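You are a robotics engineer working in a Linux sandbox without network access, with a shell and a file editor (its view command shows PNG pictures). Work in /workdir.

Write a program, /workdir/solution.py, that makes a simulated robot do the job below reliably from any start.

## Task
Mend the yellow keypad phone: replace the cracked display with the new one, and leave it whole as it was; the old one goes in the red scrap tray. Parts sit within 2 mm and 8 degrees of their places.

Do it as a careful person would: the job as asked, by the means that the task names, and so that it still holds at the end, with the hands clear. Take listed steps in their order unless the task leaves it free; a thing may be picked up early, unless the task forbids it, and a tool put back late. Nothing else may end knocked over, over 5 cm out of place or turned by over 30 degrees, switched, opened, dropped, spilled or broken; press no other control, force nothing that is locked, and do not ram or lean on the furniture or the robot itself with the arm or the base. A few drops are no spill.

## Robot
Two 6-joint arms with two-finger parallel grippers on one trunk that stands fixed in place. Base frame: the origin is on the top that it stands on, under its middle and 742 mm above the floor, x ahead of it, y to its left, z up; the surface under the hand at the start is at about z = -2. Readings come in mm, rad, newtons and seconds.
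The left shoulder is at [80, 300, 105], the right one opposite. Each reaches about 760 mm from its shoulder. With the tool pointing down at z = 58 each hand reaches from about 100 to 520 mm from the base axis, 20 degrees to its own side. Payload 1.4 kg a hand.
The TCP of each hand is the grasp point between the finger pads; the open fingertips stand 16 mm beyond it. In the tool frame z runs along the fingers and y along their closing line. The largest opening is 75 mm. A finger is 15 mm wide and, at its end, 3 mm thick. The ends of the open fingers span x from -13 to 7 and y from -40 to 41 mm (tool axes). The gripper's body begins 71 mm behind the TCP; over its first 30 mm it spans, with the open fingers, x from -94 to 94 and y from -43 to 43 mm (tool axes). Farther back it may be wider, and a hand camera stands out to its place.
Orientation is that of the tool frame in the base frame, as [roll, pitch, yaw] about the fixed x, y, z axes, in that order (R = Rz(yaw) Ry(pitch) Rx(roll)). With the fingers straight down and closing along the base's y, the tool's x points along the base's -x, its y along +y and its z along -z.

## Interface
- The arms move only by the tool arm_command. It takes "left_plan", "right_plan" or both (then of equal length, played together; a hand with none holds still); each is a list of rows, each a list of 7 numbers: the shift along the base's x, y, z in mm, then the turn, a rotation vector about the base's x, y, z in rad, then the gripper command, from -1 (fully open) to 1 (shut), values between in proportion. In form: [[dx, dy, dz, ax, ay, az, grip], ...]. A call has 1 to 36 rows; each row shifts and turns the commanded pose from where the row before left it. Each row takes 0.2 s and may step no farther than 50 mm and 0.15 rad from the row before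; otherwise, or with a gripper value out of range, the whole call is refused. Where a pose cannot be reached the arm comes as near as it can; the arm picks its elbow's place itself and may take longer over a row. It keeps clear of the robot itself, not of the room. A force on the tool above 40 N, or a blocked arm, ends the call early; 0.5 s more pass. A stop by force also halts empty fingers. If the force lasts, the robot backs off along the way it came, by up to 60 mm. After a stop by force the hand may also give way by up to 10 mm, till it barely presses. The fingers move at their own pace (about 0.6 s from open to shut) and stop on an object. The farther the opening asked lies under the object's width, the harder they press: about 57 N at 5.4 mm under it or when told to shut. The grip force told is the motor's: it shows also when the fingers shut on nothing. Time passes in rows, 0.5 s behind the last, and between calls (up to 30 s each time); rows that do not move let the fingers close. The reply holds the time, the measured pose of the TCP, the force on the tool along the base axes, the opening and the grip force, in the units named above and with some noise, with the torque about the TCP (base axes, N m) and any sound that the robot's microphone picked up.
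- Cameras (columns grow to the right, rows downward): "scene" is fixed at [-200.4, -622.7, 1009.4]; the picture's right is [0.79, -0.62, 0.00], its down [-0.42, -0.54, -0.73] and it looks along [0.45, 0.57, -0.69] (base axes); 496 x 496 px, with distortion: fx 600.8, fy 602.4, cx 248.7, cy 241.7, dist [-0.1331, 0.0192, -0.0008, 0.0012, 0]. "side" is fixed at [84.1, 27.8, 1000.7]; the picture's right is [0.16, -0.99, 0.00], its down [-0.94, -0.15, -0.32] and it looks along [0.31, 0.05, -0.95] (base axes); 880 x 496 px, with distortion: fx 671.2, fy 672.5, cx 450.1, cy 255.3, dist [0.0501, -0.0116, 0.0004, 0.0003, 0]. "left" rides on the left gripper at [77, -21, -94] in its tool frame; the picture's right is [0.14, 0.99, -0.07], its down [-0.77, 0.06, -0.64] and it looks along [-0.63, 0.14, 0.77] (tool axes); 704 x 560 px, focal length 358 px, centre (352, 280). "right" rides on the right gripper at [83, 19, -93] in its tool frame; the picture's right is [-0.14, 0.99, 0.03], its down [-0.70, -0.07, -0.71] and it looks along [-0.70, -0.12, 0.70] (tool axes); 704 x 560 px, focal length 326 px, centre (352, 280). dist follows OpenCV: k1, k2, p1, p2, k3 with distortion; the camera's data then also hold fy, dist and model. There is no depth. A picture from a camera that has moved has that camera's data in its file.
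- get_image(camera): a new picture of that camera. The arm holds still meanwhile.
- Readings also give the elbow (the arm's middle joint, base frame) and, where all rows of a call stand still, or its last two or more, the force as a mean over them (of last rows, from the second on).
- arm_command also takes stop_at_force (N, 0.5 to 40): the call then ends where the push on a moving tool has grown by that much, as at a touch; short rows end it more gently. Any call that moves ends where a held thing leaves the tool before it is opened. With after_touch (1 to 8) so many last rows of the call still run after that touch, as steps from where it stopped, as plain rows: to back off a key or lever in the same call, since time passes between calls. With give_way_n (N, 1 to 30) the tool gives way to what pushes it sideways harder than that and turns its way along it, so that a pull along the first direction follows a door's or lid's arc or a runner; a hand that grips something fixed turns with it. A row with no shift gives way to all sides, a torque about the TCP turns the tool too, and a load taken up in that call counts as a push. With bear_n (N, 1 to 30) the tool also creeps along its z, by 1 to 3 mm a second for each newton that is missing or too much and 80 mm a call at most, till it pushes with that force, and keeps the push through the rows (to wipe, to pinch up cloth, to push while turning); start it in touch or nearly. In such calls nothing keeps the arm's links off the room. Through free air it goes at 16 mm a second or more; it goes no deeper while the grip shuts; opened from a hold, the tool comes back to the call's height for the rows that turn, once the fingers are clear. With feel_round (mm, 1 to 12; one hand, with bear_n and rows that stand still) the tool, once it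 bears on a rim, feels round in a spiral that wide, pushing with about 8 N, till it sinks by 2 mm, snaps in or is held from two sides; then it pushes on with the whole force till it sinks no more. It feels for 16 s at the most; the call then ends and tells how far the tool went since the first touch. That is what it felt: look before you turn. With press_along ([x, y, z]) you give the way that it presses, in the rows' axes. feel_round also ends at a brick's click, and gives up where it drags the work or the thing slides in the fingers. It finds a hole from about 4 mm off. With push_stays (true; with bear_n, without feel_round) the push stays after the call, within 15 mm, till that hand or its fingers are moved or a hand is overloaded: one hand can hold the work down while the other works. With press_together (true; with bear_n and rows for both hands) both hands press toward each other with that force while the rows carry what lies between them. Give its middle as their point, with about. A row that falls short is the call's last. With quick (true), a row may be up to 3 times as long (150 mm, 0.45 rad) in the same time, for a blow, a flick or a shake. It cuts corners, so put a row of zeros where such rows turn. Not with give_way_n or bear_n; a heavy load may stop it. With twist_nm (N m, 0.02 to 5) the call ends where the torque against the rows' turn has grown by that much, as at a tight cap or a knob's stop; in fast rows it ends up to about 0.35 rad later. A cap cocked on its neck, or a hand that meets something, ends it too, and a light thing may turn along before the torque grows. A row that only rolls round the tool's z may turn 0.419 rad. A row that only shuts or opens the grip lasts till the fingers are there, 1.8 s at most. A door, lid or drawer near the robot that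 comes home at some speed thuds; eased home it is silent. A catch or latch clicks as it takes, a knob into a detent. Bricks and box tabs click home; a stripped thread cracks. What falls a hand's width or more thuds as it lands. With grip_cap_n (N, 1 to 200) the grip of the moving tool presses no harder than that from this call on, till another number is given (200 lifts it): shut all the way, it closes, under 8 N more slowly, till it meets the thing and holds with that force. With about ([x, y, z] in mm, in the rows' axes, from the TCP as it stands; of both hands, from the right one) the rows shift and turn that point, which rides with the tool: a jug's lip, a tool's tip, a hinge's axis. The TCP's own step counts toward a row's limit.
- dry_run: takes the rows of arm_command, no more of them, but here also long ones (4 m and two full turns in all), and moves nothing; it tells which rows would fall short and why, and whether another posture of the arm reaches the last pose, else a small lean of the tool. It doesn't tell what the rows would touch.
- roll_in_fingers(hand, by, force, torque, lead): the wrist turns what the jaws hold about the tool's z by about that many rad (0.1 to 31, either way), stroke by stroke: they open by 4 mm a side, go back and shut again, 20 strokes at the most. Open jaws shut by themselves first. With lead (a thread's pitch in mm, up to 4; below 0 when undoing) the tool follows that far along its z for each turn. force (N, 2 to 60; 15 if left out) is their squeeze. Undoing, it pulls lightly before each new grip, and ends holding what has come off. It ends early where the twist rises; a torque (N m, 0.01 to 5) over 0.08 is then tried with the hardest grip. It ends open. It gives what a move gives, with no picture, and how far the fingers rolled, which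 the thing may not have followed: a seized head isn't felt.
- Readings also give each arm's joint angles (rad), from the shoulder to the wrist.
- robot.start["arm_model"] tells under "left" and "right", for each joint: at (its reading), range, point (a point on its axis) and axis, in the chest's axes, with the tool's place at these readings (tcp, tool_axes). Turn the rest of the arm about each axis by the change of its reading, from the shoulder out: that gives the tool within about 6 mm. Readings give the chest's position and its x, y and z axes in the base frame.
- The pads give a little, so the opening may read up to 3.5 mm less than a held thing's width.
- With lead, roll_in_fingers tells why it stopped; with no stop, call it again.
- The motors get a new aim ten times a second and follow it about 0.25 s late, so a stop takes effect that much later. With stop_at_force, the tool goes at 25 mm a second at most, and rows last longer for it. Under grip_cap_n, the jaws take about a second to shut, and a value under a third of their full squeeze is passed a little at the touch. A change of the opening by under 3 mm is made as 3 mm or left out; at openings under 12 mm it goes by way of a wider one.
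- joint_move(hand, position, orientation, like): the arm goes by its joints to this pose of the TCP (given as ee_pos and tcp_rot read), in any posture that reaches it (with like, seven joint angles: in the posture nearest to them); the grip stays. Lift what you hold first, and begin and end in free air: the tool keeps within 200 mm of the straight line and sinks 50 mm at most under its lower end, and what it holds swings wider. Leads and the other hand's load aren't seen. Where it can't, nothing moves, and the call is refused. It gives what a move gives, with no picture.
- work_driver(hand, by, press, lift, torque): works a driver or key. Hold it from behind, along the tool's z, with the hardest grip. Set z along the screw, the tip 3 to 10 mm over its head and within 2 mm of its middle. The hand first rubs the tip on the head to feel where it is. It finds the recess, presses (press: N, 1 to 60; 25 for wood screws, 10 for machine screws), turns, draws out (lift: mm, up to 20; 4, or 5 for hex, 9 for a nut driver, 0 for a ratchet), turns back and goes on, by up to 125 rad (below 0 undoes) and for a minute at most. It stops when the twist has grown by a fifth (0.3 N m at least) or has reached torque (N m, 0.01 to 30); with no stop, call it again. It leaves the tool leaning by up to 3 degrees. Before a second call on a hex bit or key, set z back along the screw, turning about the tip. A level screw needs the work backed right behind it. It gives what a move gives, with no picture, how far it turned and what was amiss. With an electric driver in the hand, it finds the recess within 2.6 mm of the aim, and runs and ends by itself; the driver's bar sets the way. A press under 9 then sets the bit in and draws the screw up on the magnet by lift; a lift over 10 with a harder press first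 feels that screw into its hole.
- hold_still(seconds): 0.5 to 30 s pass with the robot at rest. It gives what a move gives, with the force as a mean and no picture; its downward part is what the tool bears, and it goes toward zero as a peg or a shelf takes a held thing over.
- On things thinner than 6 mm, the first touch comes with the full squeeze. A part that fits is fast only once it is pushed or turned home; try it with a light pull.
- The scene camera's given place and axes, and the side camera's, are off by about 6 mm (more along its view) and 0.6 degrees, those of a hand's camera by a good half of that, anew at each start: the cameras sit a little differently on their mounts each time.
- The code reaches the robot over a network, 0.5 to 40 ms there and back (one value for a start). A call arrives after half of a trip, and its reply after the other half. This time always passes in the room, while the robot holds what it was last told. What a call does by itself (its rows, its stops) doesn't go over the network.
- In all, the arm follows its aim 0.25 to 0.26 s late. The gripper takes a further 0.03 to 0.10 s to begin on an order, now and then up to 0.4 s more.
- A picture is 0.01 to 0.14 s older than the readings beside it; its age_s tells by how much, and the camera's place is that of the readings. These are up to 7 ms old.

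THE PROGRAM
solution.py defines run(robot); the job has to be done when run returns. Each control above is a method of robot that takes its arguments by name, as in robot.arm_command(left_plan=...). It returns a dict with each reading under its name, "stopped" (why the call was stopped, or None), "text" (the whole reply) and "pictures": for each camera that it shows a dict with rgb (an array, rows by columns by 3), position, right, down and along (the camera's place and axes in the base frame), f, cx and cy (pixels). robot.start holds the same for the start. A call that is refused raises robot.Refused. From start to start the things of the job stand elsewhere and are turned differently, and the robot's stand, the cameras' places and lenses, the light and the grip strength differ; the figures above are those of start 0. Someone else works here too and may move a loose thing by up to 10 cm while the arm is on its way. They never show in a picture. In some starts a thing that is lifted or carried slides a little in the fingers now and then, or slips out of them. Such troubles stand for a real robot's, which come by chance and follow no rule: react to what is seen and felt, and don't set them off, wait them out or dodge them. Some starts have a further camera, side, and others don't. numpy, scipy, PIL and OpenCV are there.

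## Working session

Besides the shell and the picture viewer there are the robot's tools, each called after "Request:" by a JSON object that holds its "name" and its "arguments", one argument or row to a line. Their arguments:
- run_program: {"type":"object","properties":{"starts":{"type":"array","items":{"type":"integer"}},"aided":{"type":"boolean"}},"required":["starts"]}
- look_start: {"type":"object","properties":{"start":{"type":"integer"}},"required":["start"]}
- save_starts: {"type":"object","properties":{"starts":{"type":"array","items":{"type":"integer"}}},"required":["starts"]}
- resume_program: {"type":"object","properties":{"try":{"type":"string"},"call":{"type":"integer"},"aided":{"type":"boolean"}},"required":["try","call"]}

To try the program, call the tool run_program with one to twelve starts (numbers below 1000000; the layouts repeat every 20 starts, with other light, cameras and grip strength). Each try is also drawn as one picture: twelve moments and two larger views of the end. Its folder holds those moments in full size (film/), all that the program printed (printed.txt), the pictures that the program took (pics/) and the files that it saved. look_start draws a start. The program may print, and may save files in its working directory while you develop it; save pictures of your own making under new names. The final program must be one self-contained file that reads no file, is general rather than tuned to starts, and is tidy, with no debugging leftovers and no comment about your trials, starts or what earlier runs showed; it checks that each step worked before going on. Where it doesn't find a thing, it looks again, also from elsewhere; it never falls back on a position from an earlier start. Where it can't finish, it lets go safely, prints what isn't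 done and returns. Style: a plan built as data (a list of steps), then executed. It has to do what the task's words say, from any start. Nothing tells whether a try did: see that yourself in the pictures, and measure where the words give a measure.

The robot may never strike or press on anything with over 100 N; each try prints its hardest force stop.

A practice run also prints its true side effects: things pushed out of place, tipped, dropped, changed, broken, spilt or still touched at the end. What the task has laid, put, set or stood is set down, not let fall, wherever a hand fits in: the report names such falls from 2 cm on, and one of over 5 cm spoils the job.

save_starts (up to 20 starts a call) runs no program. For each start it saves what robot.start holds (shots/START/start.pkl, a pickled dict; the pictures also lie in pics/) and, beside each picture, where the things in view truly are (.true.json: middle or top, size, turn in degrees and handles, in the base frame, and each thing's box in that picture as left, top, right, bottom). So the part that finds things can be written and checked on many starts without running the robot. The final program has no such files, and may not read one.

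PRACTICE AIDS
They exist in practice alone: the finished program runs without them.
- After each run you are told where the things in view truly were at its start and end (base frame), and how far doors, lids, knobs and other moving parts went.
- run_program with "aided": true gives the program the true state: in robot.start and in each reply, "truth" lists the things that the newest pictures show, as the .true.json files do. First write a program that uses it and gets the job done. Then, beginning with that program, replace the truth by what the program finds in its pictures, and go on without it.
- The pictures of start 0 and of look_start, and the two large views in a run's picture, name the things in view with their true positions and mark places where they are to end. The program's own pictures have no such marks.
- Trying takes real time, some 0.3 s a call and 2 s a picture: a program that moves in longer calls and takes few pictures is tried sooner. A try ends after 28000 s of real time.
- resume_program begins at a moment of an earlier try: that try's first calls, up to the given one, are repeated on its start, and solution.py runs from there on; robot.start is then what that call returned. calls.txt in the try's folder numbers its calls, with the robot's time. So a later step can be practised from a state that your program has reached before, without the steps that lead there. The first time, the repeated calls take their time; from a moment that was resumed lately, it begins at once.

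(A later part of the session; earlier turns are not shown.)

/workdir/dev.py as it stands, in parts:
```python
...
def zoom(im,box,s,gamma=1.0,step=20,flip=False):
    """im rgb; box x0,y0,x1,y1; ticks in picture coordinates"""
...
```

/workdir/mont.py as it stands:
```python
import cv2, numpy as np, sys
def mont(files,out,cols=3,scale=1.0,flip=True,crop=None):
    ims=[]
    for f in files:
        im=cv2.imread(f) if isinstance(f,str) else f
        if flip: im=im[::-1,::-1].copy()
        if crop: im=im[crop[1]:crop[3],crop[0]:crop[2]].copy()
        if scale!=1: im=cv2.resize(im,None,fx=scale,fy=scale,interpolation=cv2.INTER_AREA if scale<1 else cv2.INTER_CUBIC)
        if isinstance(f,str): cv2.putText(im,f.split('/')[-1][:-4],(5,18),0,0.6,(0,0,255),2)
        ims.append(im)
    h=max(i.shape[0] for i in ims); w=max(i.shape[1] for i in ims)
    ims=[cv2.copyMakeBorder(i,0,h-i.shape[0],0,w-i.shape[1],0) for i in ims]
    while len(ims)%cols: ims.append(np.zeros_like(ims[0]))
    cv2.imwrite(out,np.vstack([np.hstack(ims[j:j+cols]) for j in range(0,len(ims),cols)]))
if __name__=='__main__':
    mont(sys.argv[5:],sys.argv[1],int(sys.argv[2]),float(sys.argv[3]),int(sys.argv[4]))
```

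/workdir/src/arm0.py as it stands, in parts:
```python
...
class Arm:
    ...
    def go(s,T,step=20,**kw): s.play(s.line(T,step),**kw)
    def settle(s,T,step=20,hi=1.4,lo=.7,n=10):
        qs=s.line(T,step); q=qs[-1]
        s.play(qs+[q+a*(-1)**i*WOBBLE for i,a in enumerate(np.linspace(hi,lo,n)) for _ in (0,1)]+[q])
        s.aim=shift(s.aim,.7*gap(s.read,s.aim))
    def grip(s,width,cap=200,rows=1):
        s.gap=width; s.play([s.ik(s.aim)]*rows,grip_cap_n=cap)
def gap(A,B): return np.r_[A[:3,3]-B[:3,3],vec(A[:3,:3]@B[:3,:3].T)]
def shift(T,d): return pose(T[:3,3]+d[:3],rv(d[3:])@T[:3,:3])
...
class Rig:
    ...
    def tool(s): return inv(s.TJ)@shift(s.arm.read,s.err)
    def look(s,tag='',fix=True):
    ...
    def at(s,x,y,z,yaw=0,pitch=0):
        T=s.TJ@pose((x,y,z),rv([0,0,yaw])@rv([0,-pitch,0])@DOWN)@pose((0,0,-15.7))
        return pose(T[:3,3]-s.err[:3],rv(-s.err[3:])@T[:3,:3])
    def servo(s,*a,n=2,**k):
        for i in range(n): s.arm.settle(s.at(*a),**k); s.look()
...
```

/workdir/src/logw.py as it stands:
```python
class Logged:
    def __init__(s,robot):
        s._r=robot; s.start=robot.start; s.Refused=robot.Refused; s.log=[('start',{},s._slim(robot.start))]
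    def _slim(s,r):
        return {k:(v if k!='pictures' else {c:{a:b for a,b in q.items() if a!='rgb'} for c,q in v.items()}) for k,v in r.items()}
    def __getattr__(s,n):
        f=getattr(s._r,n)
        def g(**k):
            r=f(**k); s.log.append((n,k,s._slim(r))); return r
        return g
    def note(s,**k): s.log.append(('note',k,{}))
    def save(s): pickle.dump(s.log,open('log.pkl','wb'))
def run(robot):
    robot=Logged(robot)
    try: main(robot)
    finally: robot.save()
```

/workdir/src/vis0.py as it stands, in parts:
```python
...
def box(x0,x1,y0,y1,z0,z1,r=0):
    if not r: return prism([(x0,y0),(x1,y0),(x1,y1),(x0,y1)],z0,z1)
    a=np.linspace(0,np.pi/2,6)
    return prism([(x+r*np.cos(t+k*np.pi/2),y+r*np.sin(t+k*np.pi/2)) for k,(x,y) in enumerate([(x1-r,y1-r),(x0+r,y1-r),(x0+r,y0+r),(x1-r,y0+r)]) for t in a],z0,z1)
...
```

View /workdir/tmp/m.png

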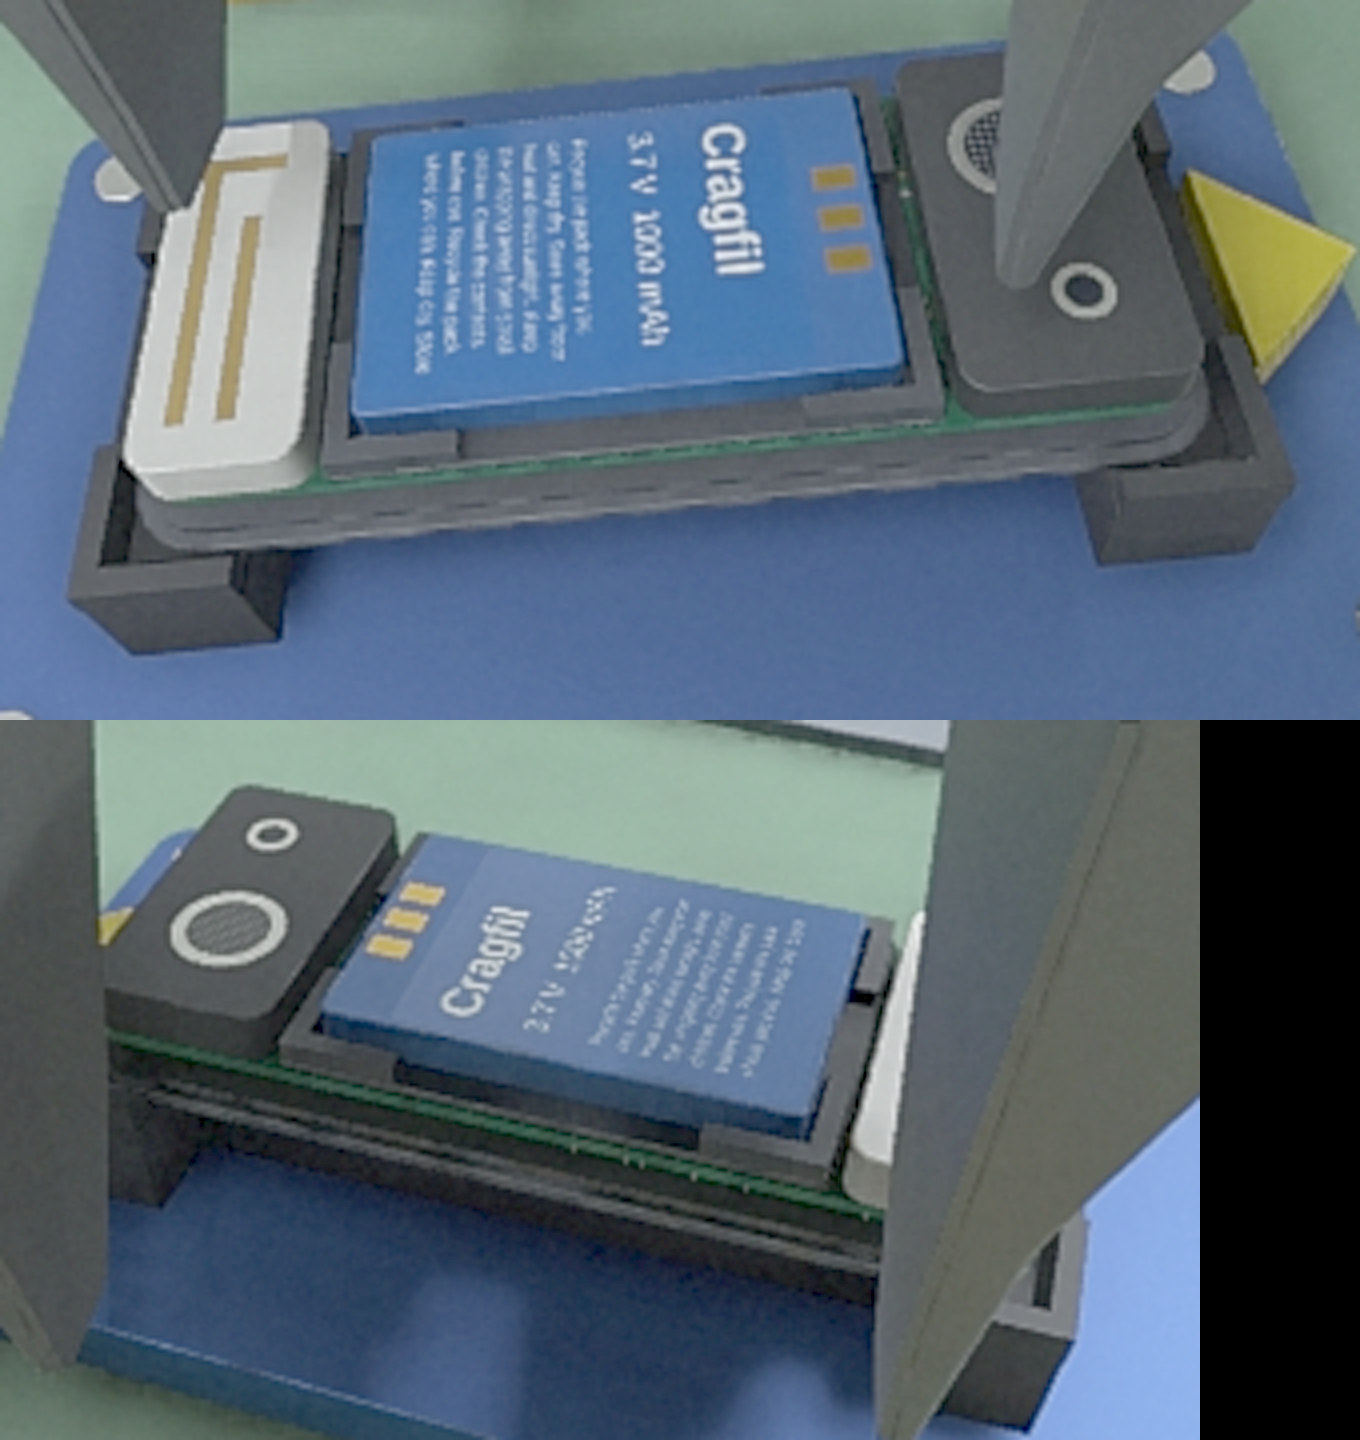

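```bash
cd /workdir && python - <<'E'
s=open('src/arm0.py').read()
s=s.replace("def settle(s,T,step=20,hi=1.4,lo=.7,n=10):","def settle(s,T,step=20,hi=1.4,lo=.7,n=10,gain=.7):").replace("shift(s.aim,.7*gap(s.read,s.aim))","shift(s.aim,gain*gap(s.read,s.aim))")
open('src/arm0.py','w').write(s)
E
cat > src/ex5.py <<'E'
def main(robot):
    g=Rig(robot); a=g.arm
    g.extra=[(box(-55,55,-23.5,23.5,24,38,8),'black',0)]
    a.gap=62
    g.servo(0,0,55,n=3)
    for z in (25,27,28,29,30,31):
        g.servo(-3,0,z,n=2,gain=.4); a.grip(0,7); g.look(f'z{z}'); 
        a.grip(62)
E
cat src/vis0.py src/mod0.py src/arm0.py src/logw.py src/ex5.py > solution.py
```

```text
(no output)
```

Request:
{"name": "resume_program", "arguments": {
  "try": "runs/009_start0",
  "call": 62,
  "aided": true
}}

```text
start 0: the program ran to its end; ended at 183 s after 48 calls; force stops 0; side effects: none; picture: runs/011_start0/film.png
truly, at the start (base frame, mm): new display middle [440.0, 91.0, 11.0], turned -90.0 degrees; keypad phone front middle [360.0, 244.0, 27.0], turned -86.0 degrees; yellow phone cover middle [360.0, 244.0, 31.0], turned -86.0 degrees; red scrap tray top [424.0, 398.0, 2.0], turned -93.0 degrees; small main board middle [445.0, -197.0, 11.0], turned -86.0 degrees; small phone frame middle [333.0, -206.0, 11.0], turned -86.0 degrees; red scrap tray middle [424.0, 398.0, 9.0], turned -93.0 degrees; rear camera middle [503.0, -211.0, 12.0], turned -86.0 degrees; blue parts mat middle [391.0, -150.0, 4.0], turned -86.0 degrees; phone earpiece middle [500.0, -165.0, 11.0], turned -86.0 degrees; sim reader middle [380.0, -128.0, 11.0], turned -86.0 degrees; large shield middle [441.0, -126.0, 11.0], turned -86.0 degrees; vibration motor middle [328.0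, -132.0, 11.0], turned -86.0 degrees; front camera middle [497.0, -119.0, 11.0], turned -86.0 degrees; leaflet middle [638.0, 277.0, 128.0], turned -85.0 degrees; memory card reader middle [377.0, -82.0, 11.0], turned -86.0 degrees
truly, at the end (base frame, mm): new display middle [440.0, 91.0, 11.0], turned -90.0 degrees; long circuit board middle [360.0, 244.0, 29.0], turned -86.0 degrees; blue phone battery middle [357.0, 244.0, 33.0], turned -86.0 degrees; keypad phone front middle [360.0, 244.0, 27.0], turned -86.0 degrees; speaker module middle [399.0, 247.0, 33.0], turned -86.0 degrees; antenna module middle [317.0, 241.0, 33.0], turned -86.0 degrees; battery cradle middle [357.0, 244.0, 32.0], turned -86.0 degrees; yellow phone cover middle [306.0, 341.0, 5.0], turned -87.0 degrees; red scrap tray top [424.0, 398.0, 2.0], turned -93.0 degrees; small main board middle [445.0, -197.0, 11.0], turned -86.0 degrees; small phone frame middle [333.0, -206.0, 11.0], turned -86.0 degrees; rear camera middle [503.0, -211.0, 12.0], turned -86.0 degrees; red scrap tray middle [424.0, 398.0, 9.0], turned -93.0 degrees; blue parts mat middle [391.0, -150.0, 4.0], turned -86.0 degrees; grey parts mat middle [352.0, 59.0, 4.0], turned -90.0 degrees; phone earpiece middle [500.0, -165.0, 11.0], turned -86.0 degrees
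, 9.0] -86.0 0 [22.0, 31.0]
       speaker module [399.0, 247.0, 33.0] [41.0, 23.0, 6.0] -86.0 0 [30.0, 36.0]
       antenna module [317.0, 241.0, 33.0] [41.0, 17.0, 6.0] -86.0 0 [30.0, 36.0]
       battery cradle [357.0, 244.0, 32.0] [41.0, 61.0, 4.0] -86.0 0 [30.0, 33.0]
       yellow phone cover [306.0, 341.0, 5.0] [47.0, 109.0, 14.0] -87.0 0 [-2.0, 12.0]
       red scrap tray [424.0, 398.0, 9.0] [100.0, 103.0, 21.0] -93.0 0 [-2.0, 19.0]
       grey parts mat [352.0, 59.0, 4.0] [147.0, 278.0, 11.0] -90.0 0 [-2.0, 9.0]
 1.0 [-2.87  0.04 43.16  0.05  0.03 -0.23] err [ 1.33 -1.86 -0.34 -1.17 -3.3  -3.21] F [ 1.  -0.5  0.4] 62.2 0.1
 0.99 [-3.32  0.03 42.22  0.06  0.07 -0.12] err [ 1.58 -1.71 -0.48 -1.21 -3.27 -3.16] F [-0.2  0.4 -0.2] 62.2 0.1
z27 0.99 [-3.39 -0.09 42.48 -0.    0.07 -0.13] err [ 1.53 -1.32 -0.32 -1.28 -3.27 -3.11] F [ 0.6 -0.1 -0.1] 43.3 6.6
 1.0 [-1.96 -0.19 43.42  0.01 -0.01 -0.07] err [ 1.46 -1.92 -0.28 -1.21 -3.24 -3.22] F [-0.2 -0.5  0.3] 62.2 0.0
 0.99 [-3.11  0.06 44.54 -0.03 -0.1  -0.04] err [ 1.4  -1.86 -0.16 -1.19 -3.21 -3.2 ] F [ 0.8 -0.4  0.7] 62.2 0.3
z28 0.99 [-3.13 -0.12 44.56 -0.06 -0.14 -0.03] err [ 1.49 -1.83 -0.14 -1.15 -3.25 -3.19] F [ 1.1  0.8 -0.5] 40.3 11.2
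       blue phone battery [357.0, 244.0, 34.0] [34.0, 53.0, 5.0] -86.0 0 [31.0, 36.0]
 0.99 [-4.23  0.03 43.37 -0.1   0.04  0.01] err [ 1.47 -1.76 -0.23 -1.31 -3.31 -3.14] F [ 0.6 -0.1  0.3] 62.5 0.0
 0.99 [-3.25  0.08 44.23 -0.05 -0.01 -0.05] err [ 1.55 -1.54 -0.27 -1.27 -3.25 -3.09] F [ 0.8 -0.5 -1. ] 62.5 0.1
z29 1.0 [-3.25 -0.1  44.24 -0.1  -0.04 -0.03] err [ 1.66 -2.03 -0.26 -1.18 -3.38 -3.18] F [0.1 0.8 0.5] 40.3 11.8
 0.99 [-3.07  1.87 44.49 -0.09  0.18  0.18] err [ 1.61 -1.45 -0.21 -1.29 -3.29 -3.08] F [ 1.8 -0.3  0.6] 62.5 0.0
 0.98 [-2.58  0.01 45.97  0.03  0.03 -0.06] err [ 1.82 -0.97 -0.33 -1.31 -3.2  -3.04] F [2.8 0.7 0.4] 62.5 0.0
z30 0.99 [-2.6  -0.07 45.99 -0.01  0.01 -0.06] err [ 1.81 -0.95 -0.31 -1.35 -3.23 -3.04] F [1.9 0.  0.1] 40.3 7.0
       blue phone battery [357.0, 244.0, 33.0] [34.0, 53.0, 5.0] -86.0 0 [31.0, 36.0]
 0.99 [-4.13 -0.85 47.34  0.06 -0.13 -0.05] err [ 1.43 -2.33 -0.36 -1.27 -3.25 -3.21] F [ 1.4 -0.4  0.5] 62.5 0.0
 0.99 [-3.33  1.16 46.55  0.04  0.03 -0.02] err [ 1.6  -1.77 -0.45 -1.23 -3.31 -3.17] F [ 0.1 -0.5 -0.2] 62.5 0.1
z31 0.99 [-3.36  0.02 46.61 -0.32  0.04  0.02] err [ 1.55 -1.22 -0.09 -1.35 -3.32 -3.01] F [ 2.3 -0.3 -0.4] 40.3 7.1
       blue phone battery [357.0, 244.0, 34.0] [34.0, 53.0, 5.0] -86.0 0 [31.0, 36.0]
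```

```bash
cd /workdir && grep -v '^   ' runs/011_start0/printed.txt | head -8; tail -50 runs/011_start0/calls.txt | cut -c1-90
```

```text
 1.0 [ 0.63  6.36 65.97  1.73  1.42  2.07] err [ 1.39 -1.61 -0.73 -1.31 -3.11 -3.14] F [ 2.7 -0.3  0. ] 62.2 0.1
 1.0 [ 1.28  2.34 70.19  0.4   0.04  0.64] err [ 1.22 -1.48 -0.41 -1.31 -3.11 -3.15] F [ 1.1 -0.8  0.2] 62.2 0.1
 1.0 [ 0.93  0.12 69.48  0.18 -0.08  0.44] err [ 1.42 -1.61 -0.22 -1.19 -3.21 -3.12] F [ 1.  -0.8 -0.2] 62.2 0.2
 0.99 [-4.55 -0.73 41.94  0.08 -0.07  0.03] err [ 1.61 -2.05 -0.26 -1.18 -3.3  -3.24] F [-0.3  0.1 -0.5] 62.2 0.0
 0.99 [-3.05  0.93 41.57  0.01 -0.12  0.12] err [ 1.39 -1.69 -0.13 -1.14 -3.23 -3.15] F [ 1.2 -0.3 -1. ] 62.2 0.0
z25 0.99 [-3.12  0.04 42.76 -0.35 -0.06  0.1 ] err [ 1.48 -1.57 -0.24 -1.32 -3.3  -3.05] F [0.7 0.  0.1] 42.9 5.7
 1.0 [-2.87  0.04 43.16  0.05  0.03 -0.23] err [ 1.33 -1.86 -0.34 -1.17 -3.3  -3.21] F [ 1.  -0.5  0.4] 62.2 0.1
 0.99 [-3.32  0.03 42.22  0.06  0.07 -0.12] err [ 1.58 -1.71 -0.48 -1.21 -3.27 -3.16] F [-0.2  0.4 -0.2] 62.2 0.1
61 82.5 s get_image
62 86.7 s arm_command
63 91.8 s arm_command
64 91.8 s get_image
65 96.8 s arm_command
66 96.8 s get_image
67 101.8 s arm_command
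68 101.8 s get_image
69 107.0 s arm_command
70 107.0 s get_image
71 112.0 s arm_command
72 112.0 s get_image
73 114.5 s arm_command
74 114.5 s get_image
75 115.4 s arm_command
76 120.3 s arm_command
77 120.4 s get_image
78 125.3 s arm_command
79 125.3 s get_image
80 128.0 s arm_command
81 128.0 s get_image
82 129.0 s arm_command
83 133.9 s arm_command
84 133.9 s get_image
85 138.9 s arm_command
86 138.9 s get_image
87 141.1 s arm_command
88 141.1 s get_image
89 142.1 s arm_command
90 147.0 s arm_command
91 147.0 s get_image
92 151.9 s arm_command
93 152.0 s get_image
94 154.5 s arm_command
95 154.5 s get_image
96 155.5 s arm_command
97 160.4 s arm_command
98 160.4 s get_image
99 165.4 s arm_command
100 165.4 s get_image
101 168.3 s arm_command
102 168.3 s get_image
103 169.3 s arm_command
104 174.2 s arm_command
105 174.2 s get_image
106 179.2 s arm_command
107 179.2 s get_image
108 182.1 s arm_command
109 182.1 s get_image
110 183.1 s arm_command
```

```bash
cd /workdir && cat > src/ex5.py <<'E'
def main(robot):
    g=Rig(robot); a=g.arm
    g.extra=[(box(-55,55,-23.5,23.5,24,38,8),'black',0)]
    g.look(); a.grip(0,15); g.look('g')
    for z in (32,35,38,41,44,48,52,58,70):
        a.go(g.at(-3,0,z),1); g.look(f'up{z}')
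E
cat src/vis0.py src/mod0.py src/arm0.py src/logw.py src/ex5.py > solution.py
```

```text
(no output)
```

Request:
{"name": "resume_program", "arguments": {
  "try": "runs/011_start0",
  "call": 94,
  "aided": true
}}

```text
start 0: the program ran to its end; ended at 173 s after 21 calls; force stops 0; side effects: none; picture: runs/012_start0/film.png
truly, at the start (base frame, mm): new display middle [440.0, 91.0, 11.0], turned -90.0 degrees; keypad phone front middle [360.0, 244.0, 27.0], turned -86.0 degrees; yellow phone cover middle [360.0, 244.0, 31.0], turned -86.0 degrees; red scrap tray top [424.0, 398.0, 2.0], turned -93.0 degrees; small main board middle [445.0, -197.0, 11.0], turned -86.0 degrees; small phone frame middle [333.0, -206.0, 11.0], turned -86.0 degrees; red scrap tray middle [424.0, 398.0, 9.0], turned -93.0 degrees; rear camera middle [503.0, -211.0, 12.0], turned -86.0 degrees; blue parts mat middle [391.0, -150.0, 4.0], turned -86.0 degrees; phone earpiece middle [500.0, -165.0, 11.0], turned -86.0 degrees; sim reader middle [380.0, -128.0, 11.0], turned -86.0 degrees; large shield middle [441.0, -126.0, 11.0], turned -86.0 degrees; vibration motor middle [328.0, -132.0, 11.0], turned -86.0 degrees; front camera middle [497.0, -119.0, 11.0], turned -86.0 degrees; leaflet middle [638.0, 277.0, 128.0], turned -85.0 degrees; memory card reader middle [377.0, -82.0, 11.0], turned -86.0 degrees
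truly, at the end (base frame, mm): new display middle [440.0, 91.0, 11.0], turned -90.0 degrees; long circuit board middle [360.0, 244.0, 29.0], turned -86.0 degrees; blue phone battery middle [357.0, 244.0, 33.0], turned -86.0 degrees; keypad phone front middle [360.0, 244.0, 27.0], turned -86.0 degrees; speaker module middle [399.0, 247.0, 33.0], turned -86.0 degrees; antenna module middle [317.0, 241.0, 33.0], turned -86.0 degrees; battery cradle middle [357.0, 244.0, 32.0], turned -86.0 degrees; yellow phone cover middle [306.0, 341.0, 5.0], turned -87.0 degrees; red scrap tray top [424.0, 398.0, 2.0], turned -93.0 degrees; small main board middle [445.0, -197.0, 11.0], turned -86.0 degrees; small phone frame middle [333.0, -206.0, 11.0], turned -86.0 degrees; rear camera middle [503.0, -211.0, 12.0], turned -86.0 degrees; red scrap tray middle [424.0, 398.0, 9.0], turned -93.0 degrees; blue parts mat middle [391.0, -150.0, 4.0], turned -86.0 degrees; phone earpiece middle [500.0, -165.0, 11.0], turned -86.0 degrees; sim reader middle [380.0, -128.0, 11.0], turned -86.0 degrees
11.5
g 0.99 [-3.26 -0.1  44.25 -0.1  -0.05 -0.03] err [ 1.66 -1.93 -0.15 -1.19 -3.39 -3.18] F [ 0.   0.3 -0.2] 40.3 11.6
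       new display [440.0, 91.0, 11.0] [34.0, 44.0, 4.0] -90.0 0 [9.0, 13.0]
       long circuit board [360.0, 244.0, 29.0] [41.0, 102.0, 1.0] -86.0 0 [28.0, 29.0]
       blue phone battery [357.0, 244.0, 34.0] [34.0, 53.0, 5.0] -86.0 0 [31.0, 36.0]
       keypad phone front [360.0, 244.0, 27.0] [47.0, 109.0, 9.0] -86.0 0 [22.0, 31.0]
       speaker module [399.0, 247.0, 33.0] [41.0, 23.0, 6.0] -86.0 0 [30.0, 36.0]
       antenna module [317.0, 241.0, 33.0] [41.0, 17.0, 6.0] -86.0 0 [30.0, 36.0]
       battery cradle [357.0, 244.0, 32.0] [41.0, 61.0, 4.0] -86.0 0 [30.0, 33.0]
       yellow phone cover [306.0, 341.0, 5.0] [47.0, 109.0, 14.0] -87.0 0 [-2.0, 12.0]
       red scrap tray [424.0, 398.0, 9.0] [100.0, 103.0, 21.0] -93.0 0 [-2.0, 19.0]
       grey parts mat [352.0, 59.0, 4.0] [147.0, 278.0, 11.0] -90.0 0 [-2.0, 9.0]
up32 1.0 [-3.26 -0.09 44.25 -0.09 -0.04 -0.03] err [ 2.15 -1.91 -0.35 -1.4  -3.46 -3.18] F [-3.6 -0.2 -1.8] 40.3 11.6
up35 1.0 [-3.26 -0.09 44.26 -0.09 -0.04 -0.04] err [ 2.45 -1.41 -0.54 -1.39 -3.57 -3.06] F [-3.2  0.2 -3.3] 40.3 12.0
up38 1.0 [-3.26 -0.08 44.28 -0.1  -0.04 -0.03] err [ 2.45 -1.81 -0.62 -1.4  -3.57 -3.06] F [-3.7  0.1 -5.5] 40.3 11.2
up41 0.99 [-3.22 -0.09 44.33 -0.09 -0.04 -0.03] err [ 2.49 -1.61 -0.77 -1.39 -3.57 -3.06] F [-5.9  1.4 -9. ] 40.3 11.5
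       long circuit board [360.0, 244.0, 29.0] [41.0, 102.0, 1.0] -86.0 0 [28.0, 30.0]
up44 1.0 [-3.19 -0.08 44.36 -0.08 -0.03 -0.03] err [ 2.63 -1.4  -0.84 -1.38 -3.56 -3.06] F [ -5.    1.2 -10.3] 40.3 11.1
up48 1.0 [-3.18 -0.09 44.47 -0.08 -0.02 -0.02] err [ 2.83 -1.51 -1.03 -1.38 -3.55 -3.05] F [ -7.6   0.9 -13.6] 40.3 11.3
up52 0.99 [-3.2  -0.09 44.6  -0.08 -0.01 -0.01] err [ 2.81 -1.51 -1.1  -1.38 -3.54 -3.04] F [ -9.    1.6 -16.3] 40.3 11.9
!! stopped in row 7 (left hand): the held thing left the tool; the commanded pose is now the measured one ['stopped in row 7 (left hand): the held thing left the tool; the commanded pose is now the measured one']
up58 1.0 [-4.59  0.36 63.93  0.32  1.23 -0.03] err [ 1.89 -1.66 -0.97 -1.34 -3.44 -3.02] F [-0.2 -0.1 -0.2] 18.5 0.0
       long circuit board [360.0, 244.0, 29.0] [41.0, 102.0, 1.0] -86.0 0 [28.0, 29.0]
       blue phone battery [357.0, 244.0, 33.0] [34.0, 53.0, 5.0] -86.0 0 [31.0, 36.0]
up70 1.0 [-3.97  0.28 72.98  0.31  1.58 -0.03] err [ 2.42 -1.2  -1.42 -1.34 -3.49 -2.95] F [-0.2  1.  -3.6] 0.0 0.0
```

```bash
cd /workdir && cat > src/ex5.py <<'E'
def main(robot):
    g=Rig(robot); a=g.arm
    g.extra=[(box(-55,55,-23.5,23.5,24,38,8),'black',0)]
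    a.gap=62
    for x,park in ((39,(40,-85)),(-43,(-30,-85))):
        g.servo(x,0,55,n=2)
        g.servo(x,0,33,n=2,gain=.4); a.grip(0,25); g.look('g')
        for z in (37,41,45,49,53,57,61,65):
            a.go(g.at(x,0,z),1); g.look()
            if g.tool()[2,3]>55: break
        g.servo(x,0,60,n=1); g.look('up')
        g.servo(*park,60,n=1); g.servo(*park,10,n=1); g.servo(*park,1,n=1,gain=0); a.grip(62); g.look('parked')
        a.go(g.at(*park,60))
    for p in ((0,0,50),(30,0,40),(-30,0,40),(0,0,50,1.4),(0,0,50)):
        g.servo(*p,n=1)
E
cat src/vis0.py src/mod0.py src/arm0.py src/logw.py src/ex5.py > solution.py
```

```text
(no output)
```

Request:
{"name": "resume_program", "arguments": {
  "try": "runs/011_start0",
  "call": 67,
  "aided": true
}}

```text
start 0: the program ran to its end; ended at 247 s after 80 calls; force stops 0; side effects: none; picture: runs/013_start0/film.png
truly, at the start (base frame, mm): new display middle [440.0, 91.0, 11.0], turned -90.0 degrees; keypad phone front middle [360.0, 244.0, 27.0], turned -86.0 degrees; yellow phone cover middle [360.0, 244.0, 31.0], turned -86.0 degrees; red scrap tray top [424.0, 398.0, 2.0], turned -93.0 degrees; small main board middle [445.0, -197.0, 11.0], turned -86.0 degrees; small phone frame middle [333.0, -206.0, 11.0], turned -86.0 degrees; red scrap tray middle [424.0, 398.0, 9.0], turned -93.0 degrees; rear camera middle [503.0, -211.0, 12.0], turned -86.0 degrees; blue parts mat middle [391.0, -150.0, 4.0], turned -86.0 degrees; phone earpiece middle [500.0, -165.0, 11.0], turned -86.0 degrees; sim reader middle [380.0, -128.0, 11.0], turned -86.0 degrees; large shield middle [441.0, -126.0, 11.0], turned -86.0 degrees; vibration motor middle [328.0, -132.0, 11.0], turned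 -86.0 degrees; front camera middle [497.0, -119.0, 11.0], turned -86.0 degrees; leaflet middle [638.0, 277.0, 128.0], turned -85.0 degrees; memory card reader middle [377.0, -82.0, 11.0], turned -86.0 degrees
truly, at the end (base frame, mm): new display middle [440.0, 86.0, 11.0], turned -89.0 degrees; long circuit board middle [360.0, 244.0, 29.0], turned -86.0 degrees; blue phone battery middle [357.0, 244.0, 33.0], turned -86.0 degrees; keypad phone front middle [360.0, 244.0, 27.0], turned -86.0 degrees; speaker module middle [406.0, 163.0, 1.0], turned -86.0 degrees; antenna module middle [336.0, 157.0, 1.0], turned -86.0 degrees; battery cradle middle [357.0, 244.0, 32.0], turned -86.0 degrees; yellow phone cover middle [306.0, 341.0, 5.0], turned -87.0 degrees; red scrap tray top [424.0, 398.0, 2.0], turned -93.0 degrees; small main board middle [445.0, -197.0, 11.0], turned -86.0 degrees; small phone frame middle [333.0, -206.0, 11.0], turned -86.0 degrees; rear camera middle [503.0, -211.0, 12.0], turned -86.0 degrees; red scrap tray middle [424.0, 398.0, 9.0], turned -93.0 degrees; blue parts mat middle [391.0, -150.0, 4.0], turned -86.0 degrees; phone earpiece middle [500.0, -165.0, 11.0], turned -86.0 degrees; sim reader middle [380.0, -128.0, 11.0], turned -86.0 degrees
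2.2 0.1
g 1.0 [-44.31  -0.01  48.54  -0.09   0.23  -0.02] err [ 1.3  -2.   -0.36 -1.37 -3.24 -3.04] F [ 2.  -1.1 -1.1] 40.3 22.7
 1.0 [-44.3   -0.02  48.54  -0.08   0.24  -0.01] err [ 1.71 -1.91 -0.66 -1.47 -3.3  -3.04] F [-1.5  0.6 -0.9] 40.3 23.1
 1.0 [-44.29  -0.02  48.6   -0.09   0.24  -0.01] err [ 2.62 -1.61 -0.9  -1.45 -3.52 -2.98] F [-2.8  2.4 -4.7] 40.3 22.9
 1.0 [-44.29  -0.02  48.62  -0.09   0.24  -0.02] err [ 2.82 -1.71 -1.08 -1.45 -3.52 -2.99] F [-4.6  2.  -6.4] 40.3 22.9
 1.0 [-44.28  -0.02  48.63  -0.09   0.24  -0.02] err [ 2.83 -1.71 -1.17 -1.46 -3.52 -2.99] F [ -6.5   1.3 -10.5] 40.3 23.7
 1.0 [-44.28  -0.02  48.65  -0.09   0.25  -0.02] err [ 2.83 -1.71 -1.25 -1.46 -3.52 -2.99] F [ -7.2   1.4 -14.1] 40.3 23.0
!! None ['heard: pop']
 0.99 [-45.16   0.17  62.35   0.2    1.37   0.01] err [ 2.74 -1.88 -1.35 -1.52 -3.38 -2.85] F [-0.7  0.6 -3. ] 40.3 22.3
 0.99 [-43.53  -1.6   76.29  -0.01  -0.12  -0.12] err [ 1.68 -2.53 -0.51 -1.39 -3.3  -3.16] F [-0.4 -0.6 -1.3] 40.3 23.2
up 0.99 [-43.52  -1.62  76.27   0.    -0.12  -0.12] err [ 1.69 -2.55 -0.53 -1.38 -3.3  -3.16] F [-0.4 -0.6 -1.3] 40.3 23.2
       antenna module [318.0, 240.0, 61.0] [41.0, 17.0, 6.0] -86.0 0 [57.0, 64.0]
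 0.97 [-30.01 -86.77  75.46  -0.04   0.41  -0.15] err [ 0.32 -4.85 -1.24 -1.48 -2.83 -3.18] F [ 2.4 -1.4  0.1] 40.3 23.3
 0.99 [-30.71 -83.84  25.86  -0.03   0.2    0.11] err [ 0.31 -4.17 -0.14 -1.68 -2.85 -3.26] F [ 0.3 -1.1 -0.9] 40.3 22.7
 1.0 [-31.18 -84.96  17.11  -0.21   0.07  -0.03] err [ 0.62 -3.63  0.01 -1.91 -2.94 -3.17] F [ 1.  -0.8  0.7] 40.3 22.8
parked 1.0 [-31.39 -80.59  17.71   0.7    0.4    0.06] err [ 0.81 -2.69 -0.39 -1.71 -2.76 -2.96] F [-1.3  2.8  1.3] 62.2 0.1
       new display [440.0, 86.0, 11.0] [34.0, 44.0, 4.0] -89.0 0 [9.0, 13.0]
       antenna module [336.0, 157.0, 1.0] [41.0, 17.0, 6.0] -86.0 0 [-2.0, 4.0]
       grey parts mat [352.0, 54.0, 4.0] [147.0, 278.0, 11.0] -89.0 0 [-2.0, 9.0]
 1.0 [-0.56 -0.04 66.67  0.34 -0.51 -0.4 ] err [ 1.25 -1.98 -0.13 -1.18 -3.26 -3.16] F [ 0.7 -0.3  0.3] 62.2 0.1
 1.0 [30.6   0.37 55.41 -0.15  0.1  -0.21] err [ 1.7  -1.19 -0.19 -1.33 -3.13 -3.19] F [ 1.1 -0.7 -0.4] 62.2 0.0
 1.0 [-30.58  -0.8   54.67   0.15  -0.25   0.2 ] err [ 1.55 -2.23 -0.43 -1.22 -3.31 -3.19] F [-0.3  0.1 -0.5] 62.2 0.1
 0.99 [-3.04  2.16 68.79  0.66  0.12 80.36] err [-1.68 -0.56  2.79 -1.34 -2.96 -2.98] F [2.6 0.  0.3] 62.2 0.1
 1.0 [ 4.04 -0.94 62.56 -0.23  0.07 -0.09] err [ 1.3  -1.45 -0.34 -1.23 -3.15 -3.02] F [-1.   0.8 -0.1] 62.2 0.1
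```

```bash
cd /workdir && grep -v '^   ' runs/013_start0/printed.txt | head -16; python -c "
from dev import *
import glob
fs=sorted(glob.glob('runs/013_start0/pics/*.png'))
ims=[]
for f,b in ((fs[-5],(200,200,700,560)),(fs[-3],(200,150,500,450)),(fs[-2],(160,230,540,450))):
    im=cv2.imread(f)[::-1,::-1,::-1].copy()
    ims.append(zoom(im,b,2 if f!=fs[-2] else 3.5,.7,step=1000))
mont(ims[:2],'tmp/m.png',2,1.0,False); cv2.imwrite('tmp/m2.png',ims[2])
"; tail -3 runs/013_start0/calls.txt
```

```text
 0.99 [39.36  0.81 71.4   0.02 -0.08  0.02] err [ 1.91 -0.35 -0.3  -1.37 -3.21 -3.01] F [-1.1  0.5 -1.3] 62.2 0.1
 0.99 [38.76  1.02 70.97  0.09  0.07 -0.17] err [ 1.8  -0.17 -0.23 -1.32 -3.05 -3.04] F [ 4.7 -0.8  1.1] 62.2 0.0
 1.0 [38.68 -0.8  48.59  0.07  0.11  0.1 ] err [ 1.44 -1.1  -0.01 -1.33 -3.01 -3.16] F [ 4.8 -1.   0.4] 62.2 0.1
 1.0 [39.77  0.16 48.34  0.06 -0.11 -0.01] err [ 1.47 -1.07  0.04 -1.23 -3.05 -3.17] F [ 1.1 -0.5  0. ] 62.2 0.1
g 1.0 [39.74  0.11 48.34 -0.07 -0.1  -0.01] err [ 1.43 -1.02  0.14 -1.47 -3.07 -3.17] F [ 3.4 -1.9  0.7] 40.3 21.9
 1.0 [39.73  0.13 48.34 -0.09 -0.1  -0.02] err [ 1.83 -1.1  -0.06 -1.48 -3.18 -3.17] F [ 1.  -0.8 -1.6] 40.3 22.0
 1.0 [39.73  0.13 48.35 -0.09 -0.09 -0.01] err [ 2.13 -1.   -0.45 -1.48 -3.23 -3.11] F [ 0.4 -0.2 -1.4] 40.3 22.5
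 1.0 [39.74  0.12 48.36 -0.08 -0.08 -0.  ] err [ 2.63 -0.5  -0.64 -1.46 -3.33 -3.04] F [-0.6  0.5 -3.2] 40.3 22.0
 1.0 [39.72  0.07 48.42 -0.03 -0.1  -0.  ] err [ 2.52 -1.16 -0.88 -1.39 -3.46 -3.15] F [-4.8  0.1 -8.1] 40.3 22.5
 1.0 [39.73  0.06 48.44 -0.02 -0.08  0.02] err [ 2.53 -1.47 -0.86 -1.39 -3.44 -3.13] F [ -7.1  -0.1 -12.8] 40.3 22.5
!! None ['heard: pop']
 0.9 [40.46 -0.12 62.47  0.16  0.43  0.  ] err [ 2.57 -1.4  -0.73 -1.33 -3.33 -3.13] F [-0.4 -0.2 -2.7] 40.3 22.4
 0.85 [37.77  0.54 73.16  0.16  0.58  0.16] err [ 1.94 -1.32 -0.44 -1.36 -3.01 -3.09] F [-0.3 -1.2 -1.5] 40.3 22.0
up 0.86 [37.67  0.61 73.13  0.11  0.49  0.11] err [ 1.84 -1.26 -0.47 -1.4  -3.1  -3.15] F [-0.3 -1.2 -1.5] 40.3 22.0
 0.96 [ 38.87 -87.59  75.9   -0.08   0.05  -0.05] err [ 0.78 -3.66 -0.2  -1.41 -2.68 -3.09] F [ 1.6  0.3 -0.2] 40.3 22.2
 0.96 [ 38.65 -82.79  28.15  -0.02   0.05   0.12] err [ 0.93 -2.69  0.15 -1.45 -2.69 -3.04] F [-1.5  0.3 -0.3] 40.3 22.4
145 245.7 s arm_command
146 246.8 s arm_command
147 246.8 s get_image
```

View /workdir/tmp/m.png

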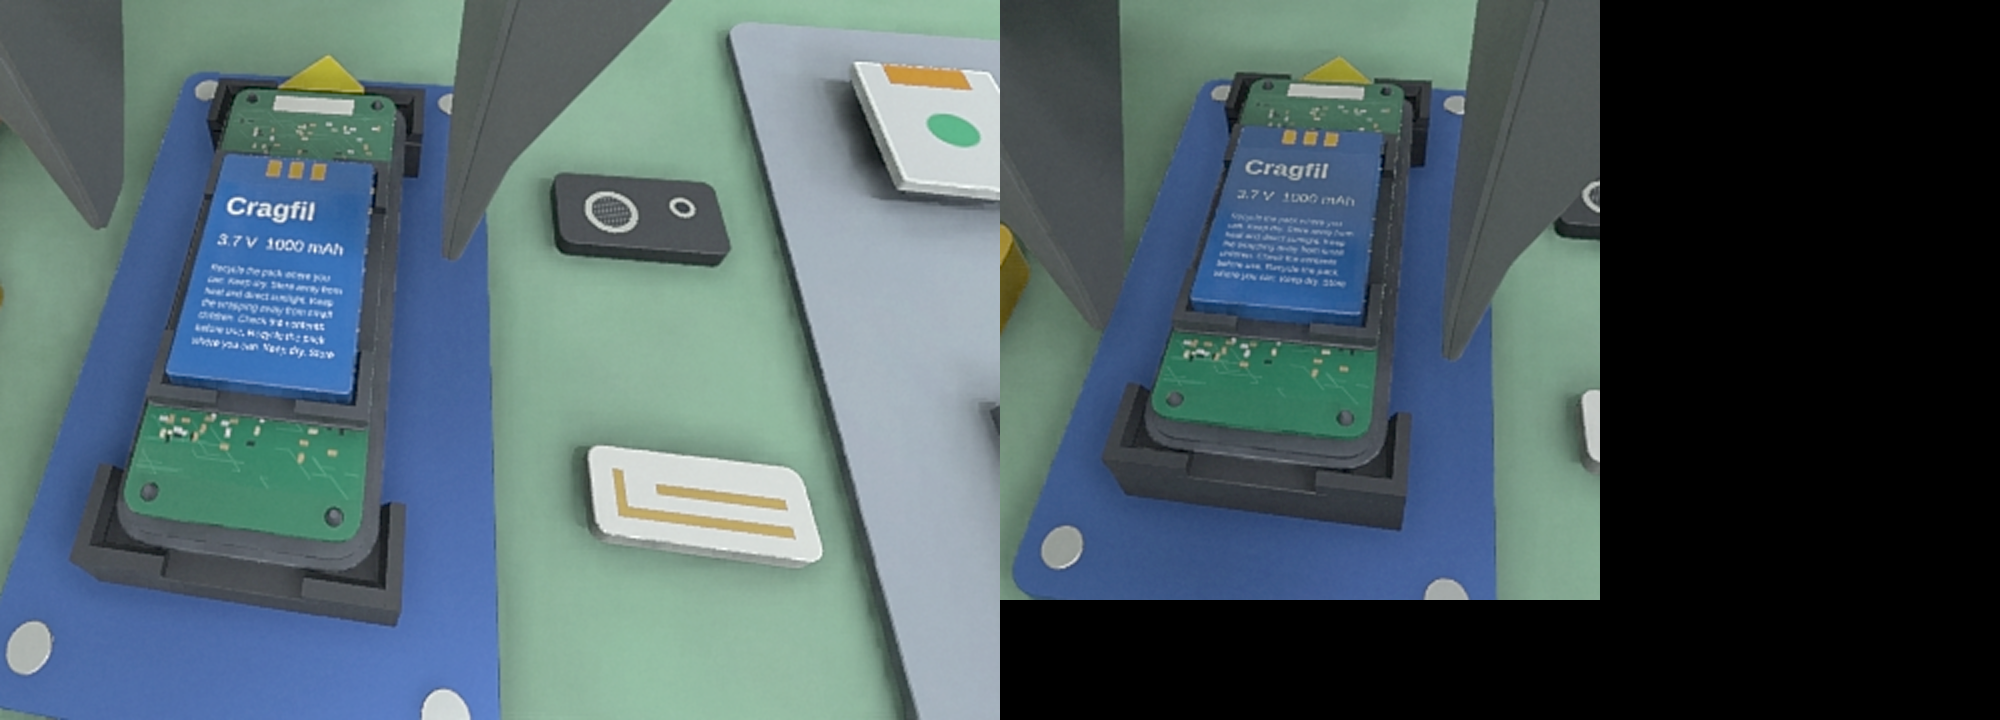

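View /workdir/tmp/m2.png

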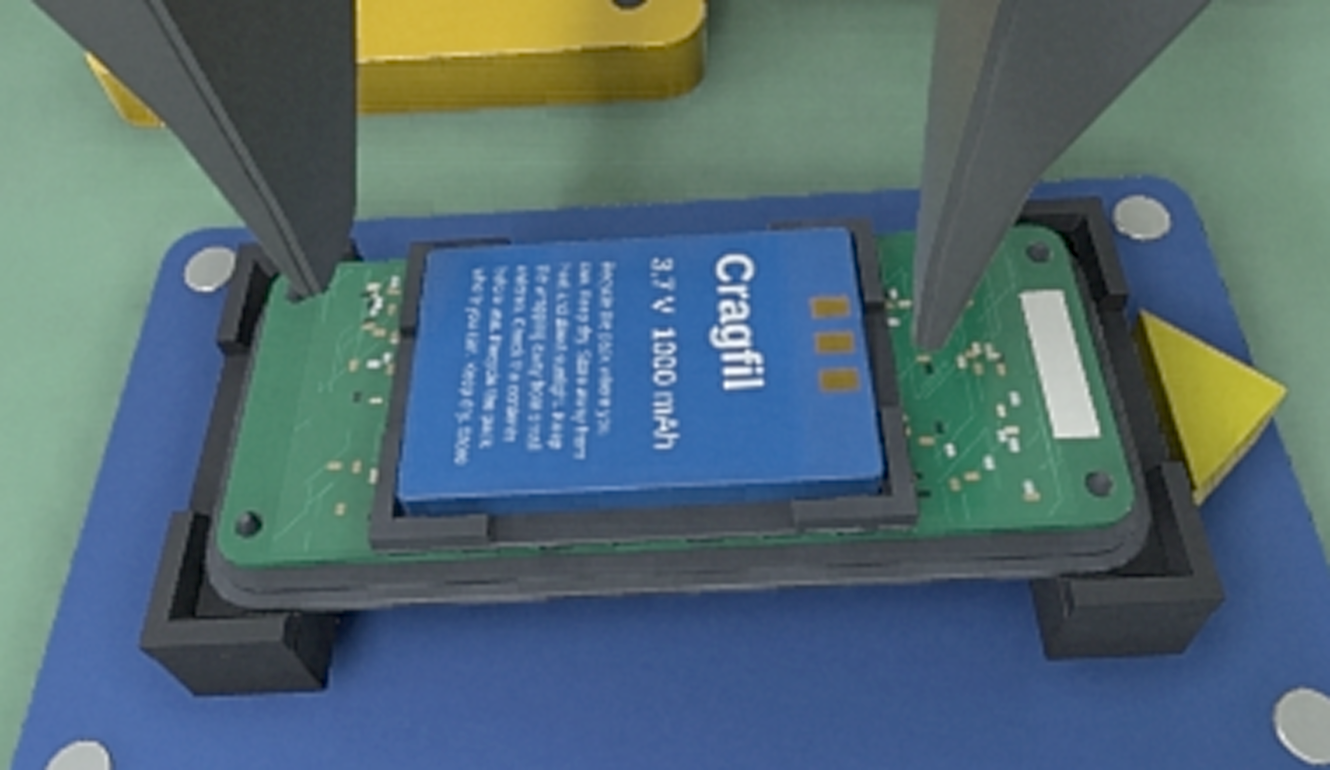

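```bash
cd /workdir && cat > src/ex5.py <<'E'
def main(robot):
    g=Rig(robot); a=g.arm
    g.extra=[(box(-55,55,-23.5,23.5,24,38,8),'black',0)]
    a.gap=62
    for x,park in ((-3,(-150,0)),):
        g.servo(x,0,55,n=2)
        g.servo(x,0,29.3,n=2,gain=.4); a.grip(0,40); g.look('g')
        for z in range(33,80,4):
            a.go(g.at(x,0,z),1); g.look()
            if g.tool()[2,3]>50: break
        g.look('up')
        g.servo(x,0,60,n=1); g.look('up')
E
cat src/vis0.py src/mod0.py src/arm0.py src/logw.py src/ex5.py > solution.py
```

```text
(no output)
```

Request:
{"name": "resume_program", "arguments": {
  "try": "runs/013_start0",
  "call": 146,
  "aided": true
}}

```text
start 0: the program ran to its end; ended at 285 s after 28 calls; force stops 0; side effects: kp board is still touched; kp bay is still touched; picture: runs/014_start0/film.png
truly, at the start (base frame, mm): new display middle [440.0, 91.0, 11.0], turned -90.0 degrees; keypad phone front middle [360.0, 244.0, 27.0], turned -86.0 degrees; yellow phone cover middle [360.0, 244.0, 31.0], turned -86.0 degrees; red scrap tray top [424.0, 398.0, 2.0], turned -93.0 degrees; small main board middle [445.0, -197.0, 11.0], turned -86.0 degrees; small phone frame middle [333.0, -206.0, 11.0], turned -86.0 degrees; red scrap tray middle [424.0, 398.0, 9.0], turned -93.0 degrees; rear camera middle [503.0, -211.0, 12.0], turned -86.0 degrees; blue parts mat middle [391.0, -150.0, 4.0], turned -86.0 degrees; phone earpiece middle [500.0, -165.0, 11.0], turned -86.0 degrees; sim reader middle [380.0, -128.0, 11.0], turned -86.0 degrees; large shield middle [441.0, -126.0, 11.0], turned -86.0 degrees; vibration motor middle [328.0, -132.0, 11.0], turned -86.0 degrees; front camera middle [497.0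, -119.0, 11.0], turned -86.0 degrees; leaflet middle [638.0, 277.0, 128.0], turned -85.0 degrees; memory card reader middle [377.0, -82.0, 11.0], turned -86.0 degrees
truly, at the end (base frame, mm): new display middle [440.0, 86.0, 11.0], turned -89.0 degrees; key mat middle [336.0, 242.0, 26.0], turned -86.0 degrees; long circuit board middle [361.0, 243.0, 59.0], turned -86.0 degrees; blue phone battery middle [358.0, 243.0, 63.0], turned -86.0 degrees; keypad phone front middle [360.0, 244.0, 27.0], turned -86.0 degrees; speaker module middle [406.0, 163.0, 1.0], turned -86.0 degrees; antenna module middle [336.0, 157.0, 1.0], turned -86.0 degrees; battery cradle middle [358.0, 243.0, 61.0], turned -86.0 degrees; yellow phone cover middle [306.0, 341.0, 5.0], turned -87.0 degrees; cracked display middle [380.0, 245.0, 26.0], turned -86.0 degrees; red scrap tray top [424.0, 398.0, 2.0], turned -93.0 degrees; small main board middle [445.0, -197.0, 11.0], turned -86.0 degrees; small phone frame middle [333.0, -206.0, 11.0], turned -86.0 degrees; rear camera middle [503.0, -211.0, 12.0], turned -86.0 degrees; red scrap tray middle [424.0, 398.0, 9.0], turned -93.0 degrees; blue parts mat middle [391.0, -150.0, 4.0], turned -86.0 degrees
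rd [360.0, 244.0, 29.0] [41.0, 102.0, 1.0] -86.0 0 [28.0, 29.0]
       blue phone battery [357.0, 244.0, 34.0] [34.0, 53.0, 5.0] -86.0 0 [31.0, 36.0]
       keypad phone front [360.0, 244.0, 27.0] [47.0, 109.0, 9.0] -86.0 0 [22.0, 31.0]
       speaker module [406.0, 163.0, 1.0] [41.0, 23.0, 6.0] -86.0 0 [-2.0, 4.0]
       antenna module [336.0, 157.0, 1.0] [41.0, 17.0, 6.0] -86.0 0 [-2.0, 4.0]
       battery cradle [357.0, 244.0, 32.0] [41.0, 61.0, 4.0] -86.0 0 [30.0, 33.0]
       yellow phone cover [306.0, 341.0, 5.0] [47.0, 109.0, 14.0] -87.0 0 [-2.0, 12.0]
       red scrap tray [424.0, 398.0, 9.0] [100.0, 103.0, 21.0] -93.0 0 [-2.0, 19.0]
       grey parts mat [352.0, 54.0, 4.0] [147.0, 278.0, 11.0] -89.0 0 [-2.0, 9.0]
 0.99 [-3.12 -0.16 45.36  0.27 -0.26 -0.2 ] err [ 1.8  -1.98 -0.24 -1.22 -3.37 -3.19] F [-1.7 -0.1 -0.5] 40.0 33.9
 0.99 [-3.12 -0.16 45.35  0.27 -0.26 -0.2 ] err [ 2.3  -1.98 -0.45 -1.21 -3.48 -3.18] F [-4.1  1.3 -2.3] 40.0 34.0
 0.99 [-3.11 -0.16 45.38  0.27 -0.25 -0.2 ] err [ 2.51 -2.08 -0.82 -1.21 -3.59 -3.18] F [-6.   1.1 -6. ] 40.0 33.8
 0.99 [-3.11 -0.16 45.39  0.27 -0.24 -0.2 ] err [ 2.61 -2.08 -0.91 -1.21 -3.58 -3.18] F [-6.9  0.9 -9.3] 40.0 34.0
 0.99 [-3.13 -0.16 45.41  0.28 -0.24 -0.2 ] err [ 2.49 -2.28 -0.99 -1.19 -3.57 -3.3 ] F [ -8.7   0.4 -14. ] 40.0 34.1
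 0.99 [-3.08 -0.17 45.64  0.32 -0.06 -0.2 ] err [ 2.44 -2.39 -1.26 -1.27 -3.58 -3.23] F [ -9.5   1.  -15.9] 40.0 34.2
!! None ['heard: pop']
 0.99 [-4.36  0.09 61.02  0.6   1.19 -0.19] err [ 2.34 -2.02 -1.18 -1.29 -3.41 -3.25] F [-1.4 -0.6 -4.2] 40.0 34.5
up 0.99 [-4.37  0.07 61.15  0.61  1.18 -0.2 ] err [ 2.34 -2.03 -1.05 -1.28 -3.43 -3.25] F [-1.4 -0.6 -4.2] 40.0 34.5
       long circuit board [358.0, 244.0, 44.0] [41.0, 102.0, 1.0] -86.0 2 [42.0, 47.0]
       blue phone battery [355.0, 244.0, 49.0] [34.0, 53.0, 5.0] -86.0 1 [46.0, 53.0]
       battery cradle [355.0, 244.0, 47.0] [41.0, 61.0, 4.0] -86.0 1 [44.0, 50.0]
 0.93 [-1.8  -1.05 75.37  0.13  0.04  0.06] err [ 1.48 -2.17 -0.43 -1.13 -3.29 -3.2 ] F [ 1.4 -0.3 -0.5] 40.0 34.0
up 0.93 [-1.8  -1.07 75.36  0.15  0.04  0.06] err [ 1.48 -2.2  -0.44 -1.11 -3.3  -3.21] F [ 1.4 -0.3 -0.5] 40.0 34.0
       key mat [336.0, 242.0, 26.0] [36.0, 38.0, 4.0] -86.0 0 [24.0, 28.0]
       long circuit board [361.0, 243.0, 59.0] [41.0, 102.0, 1.0] -86.0 0 [58.0, 60.0]
       blue phone battery [358.0, 243.0, 63.0] [34.0, 53.0, 5.0] -86.0 0 [61.0, 66.0]
       battery cradle [358.0, 243.0, 61.0] [41.0, 61.0, 4.0] -86.0 0 [59.0, 64.0]
```

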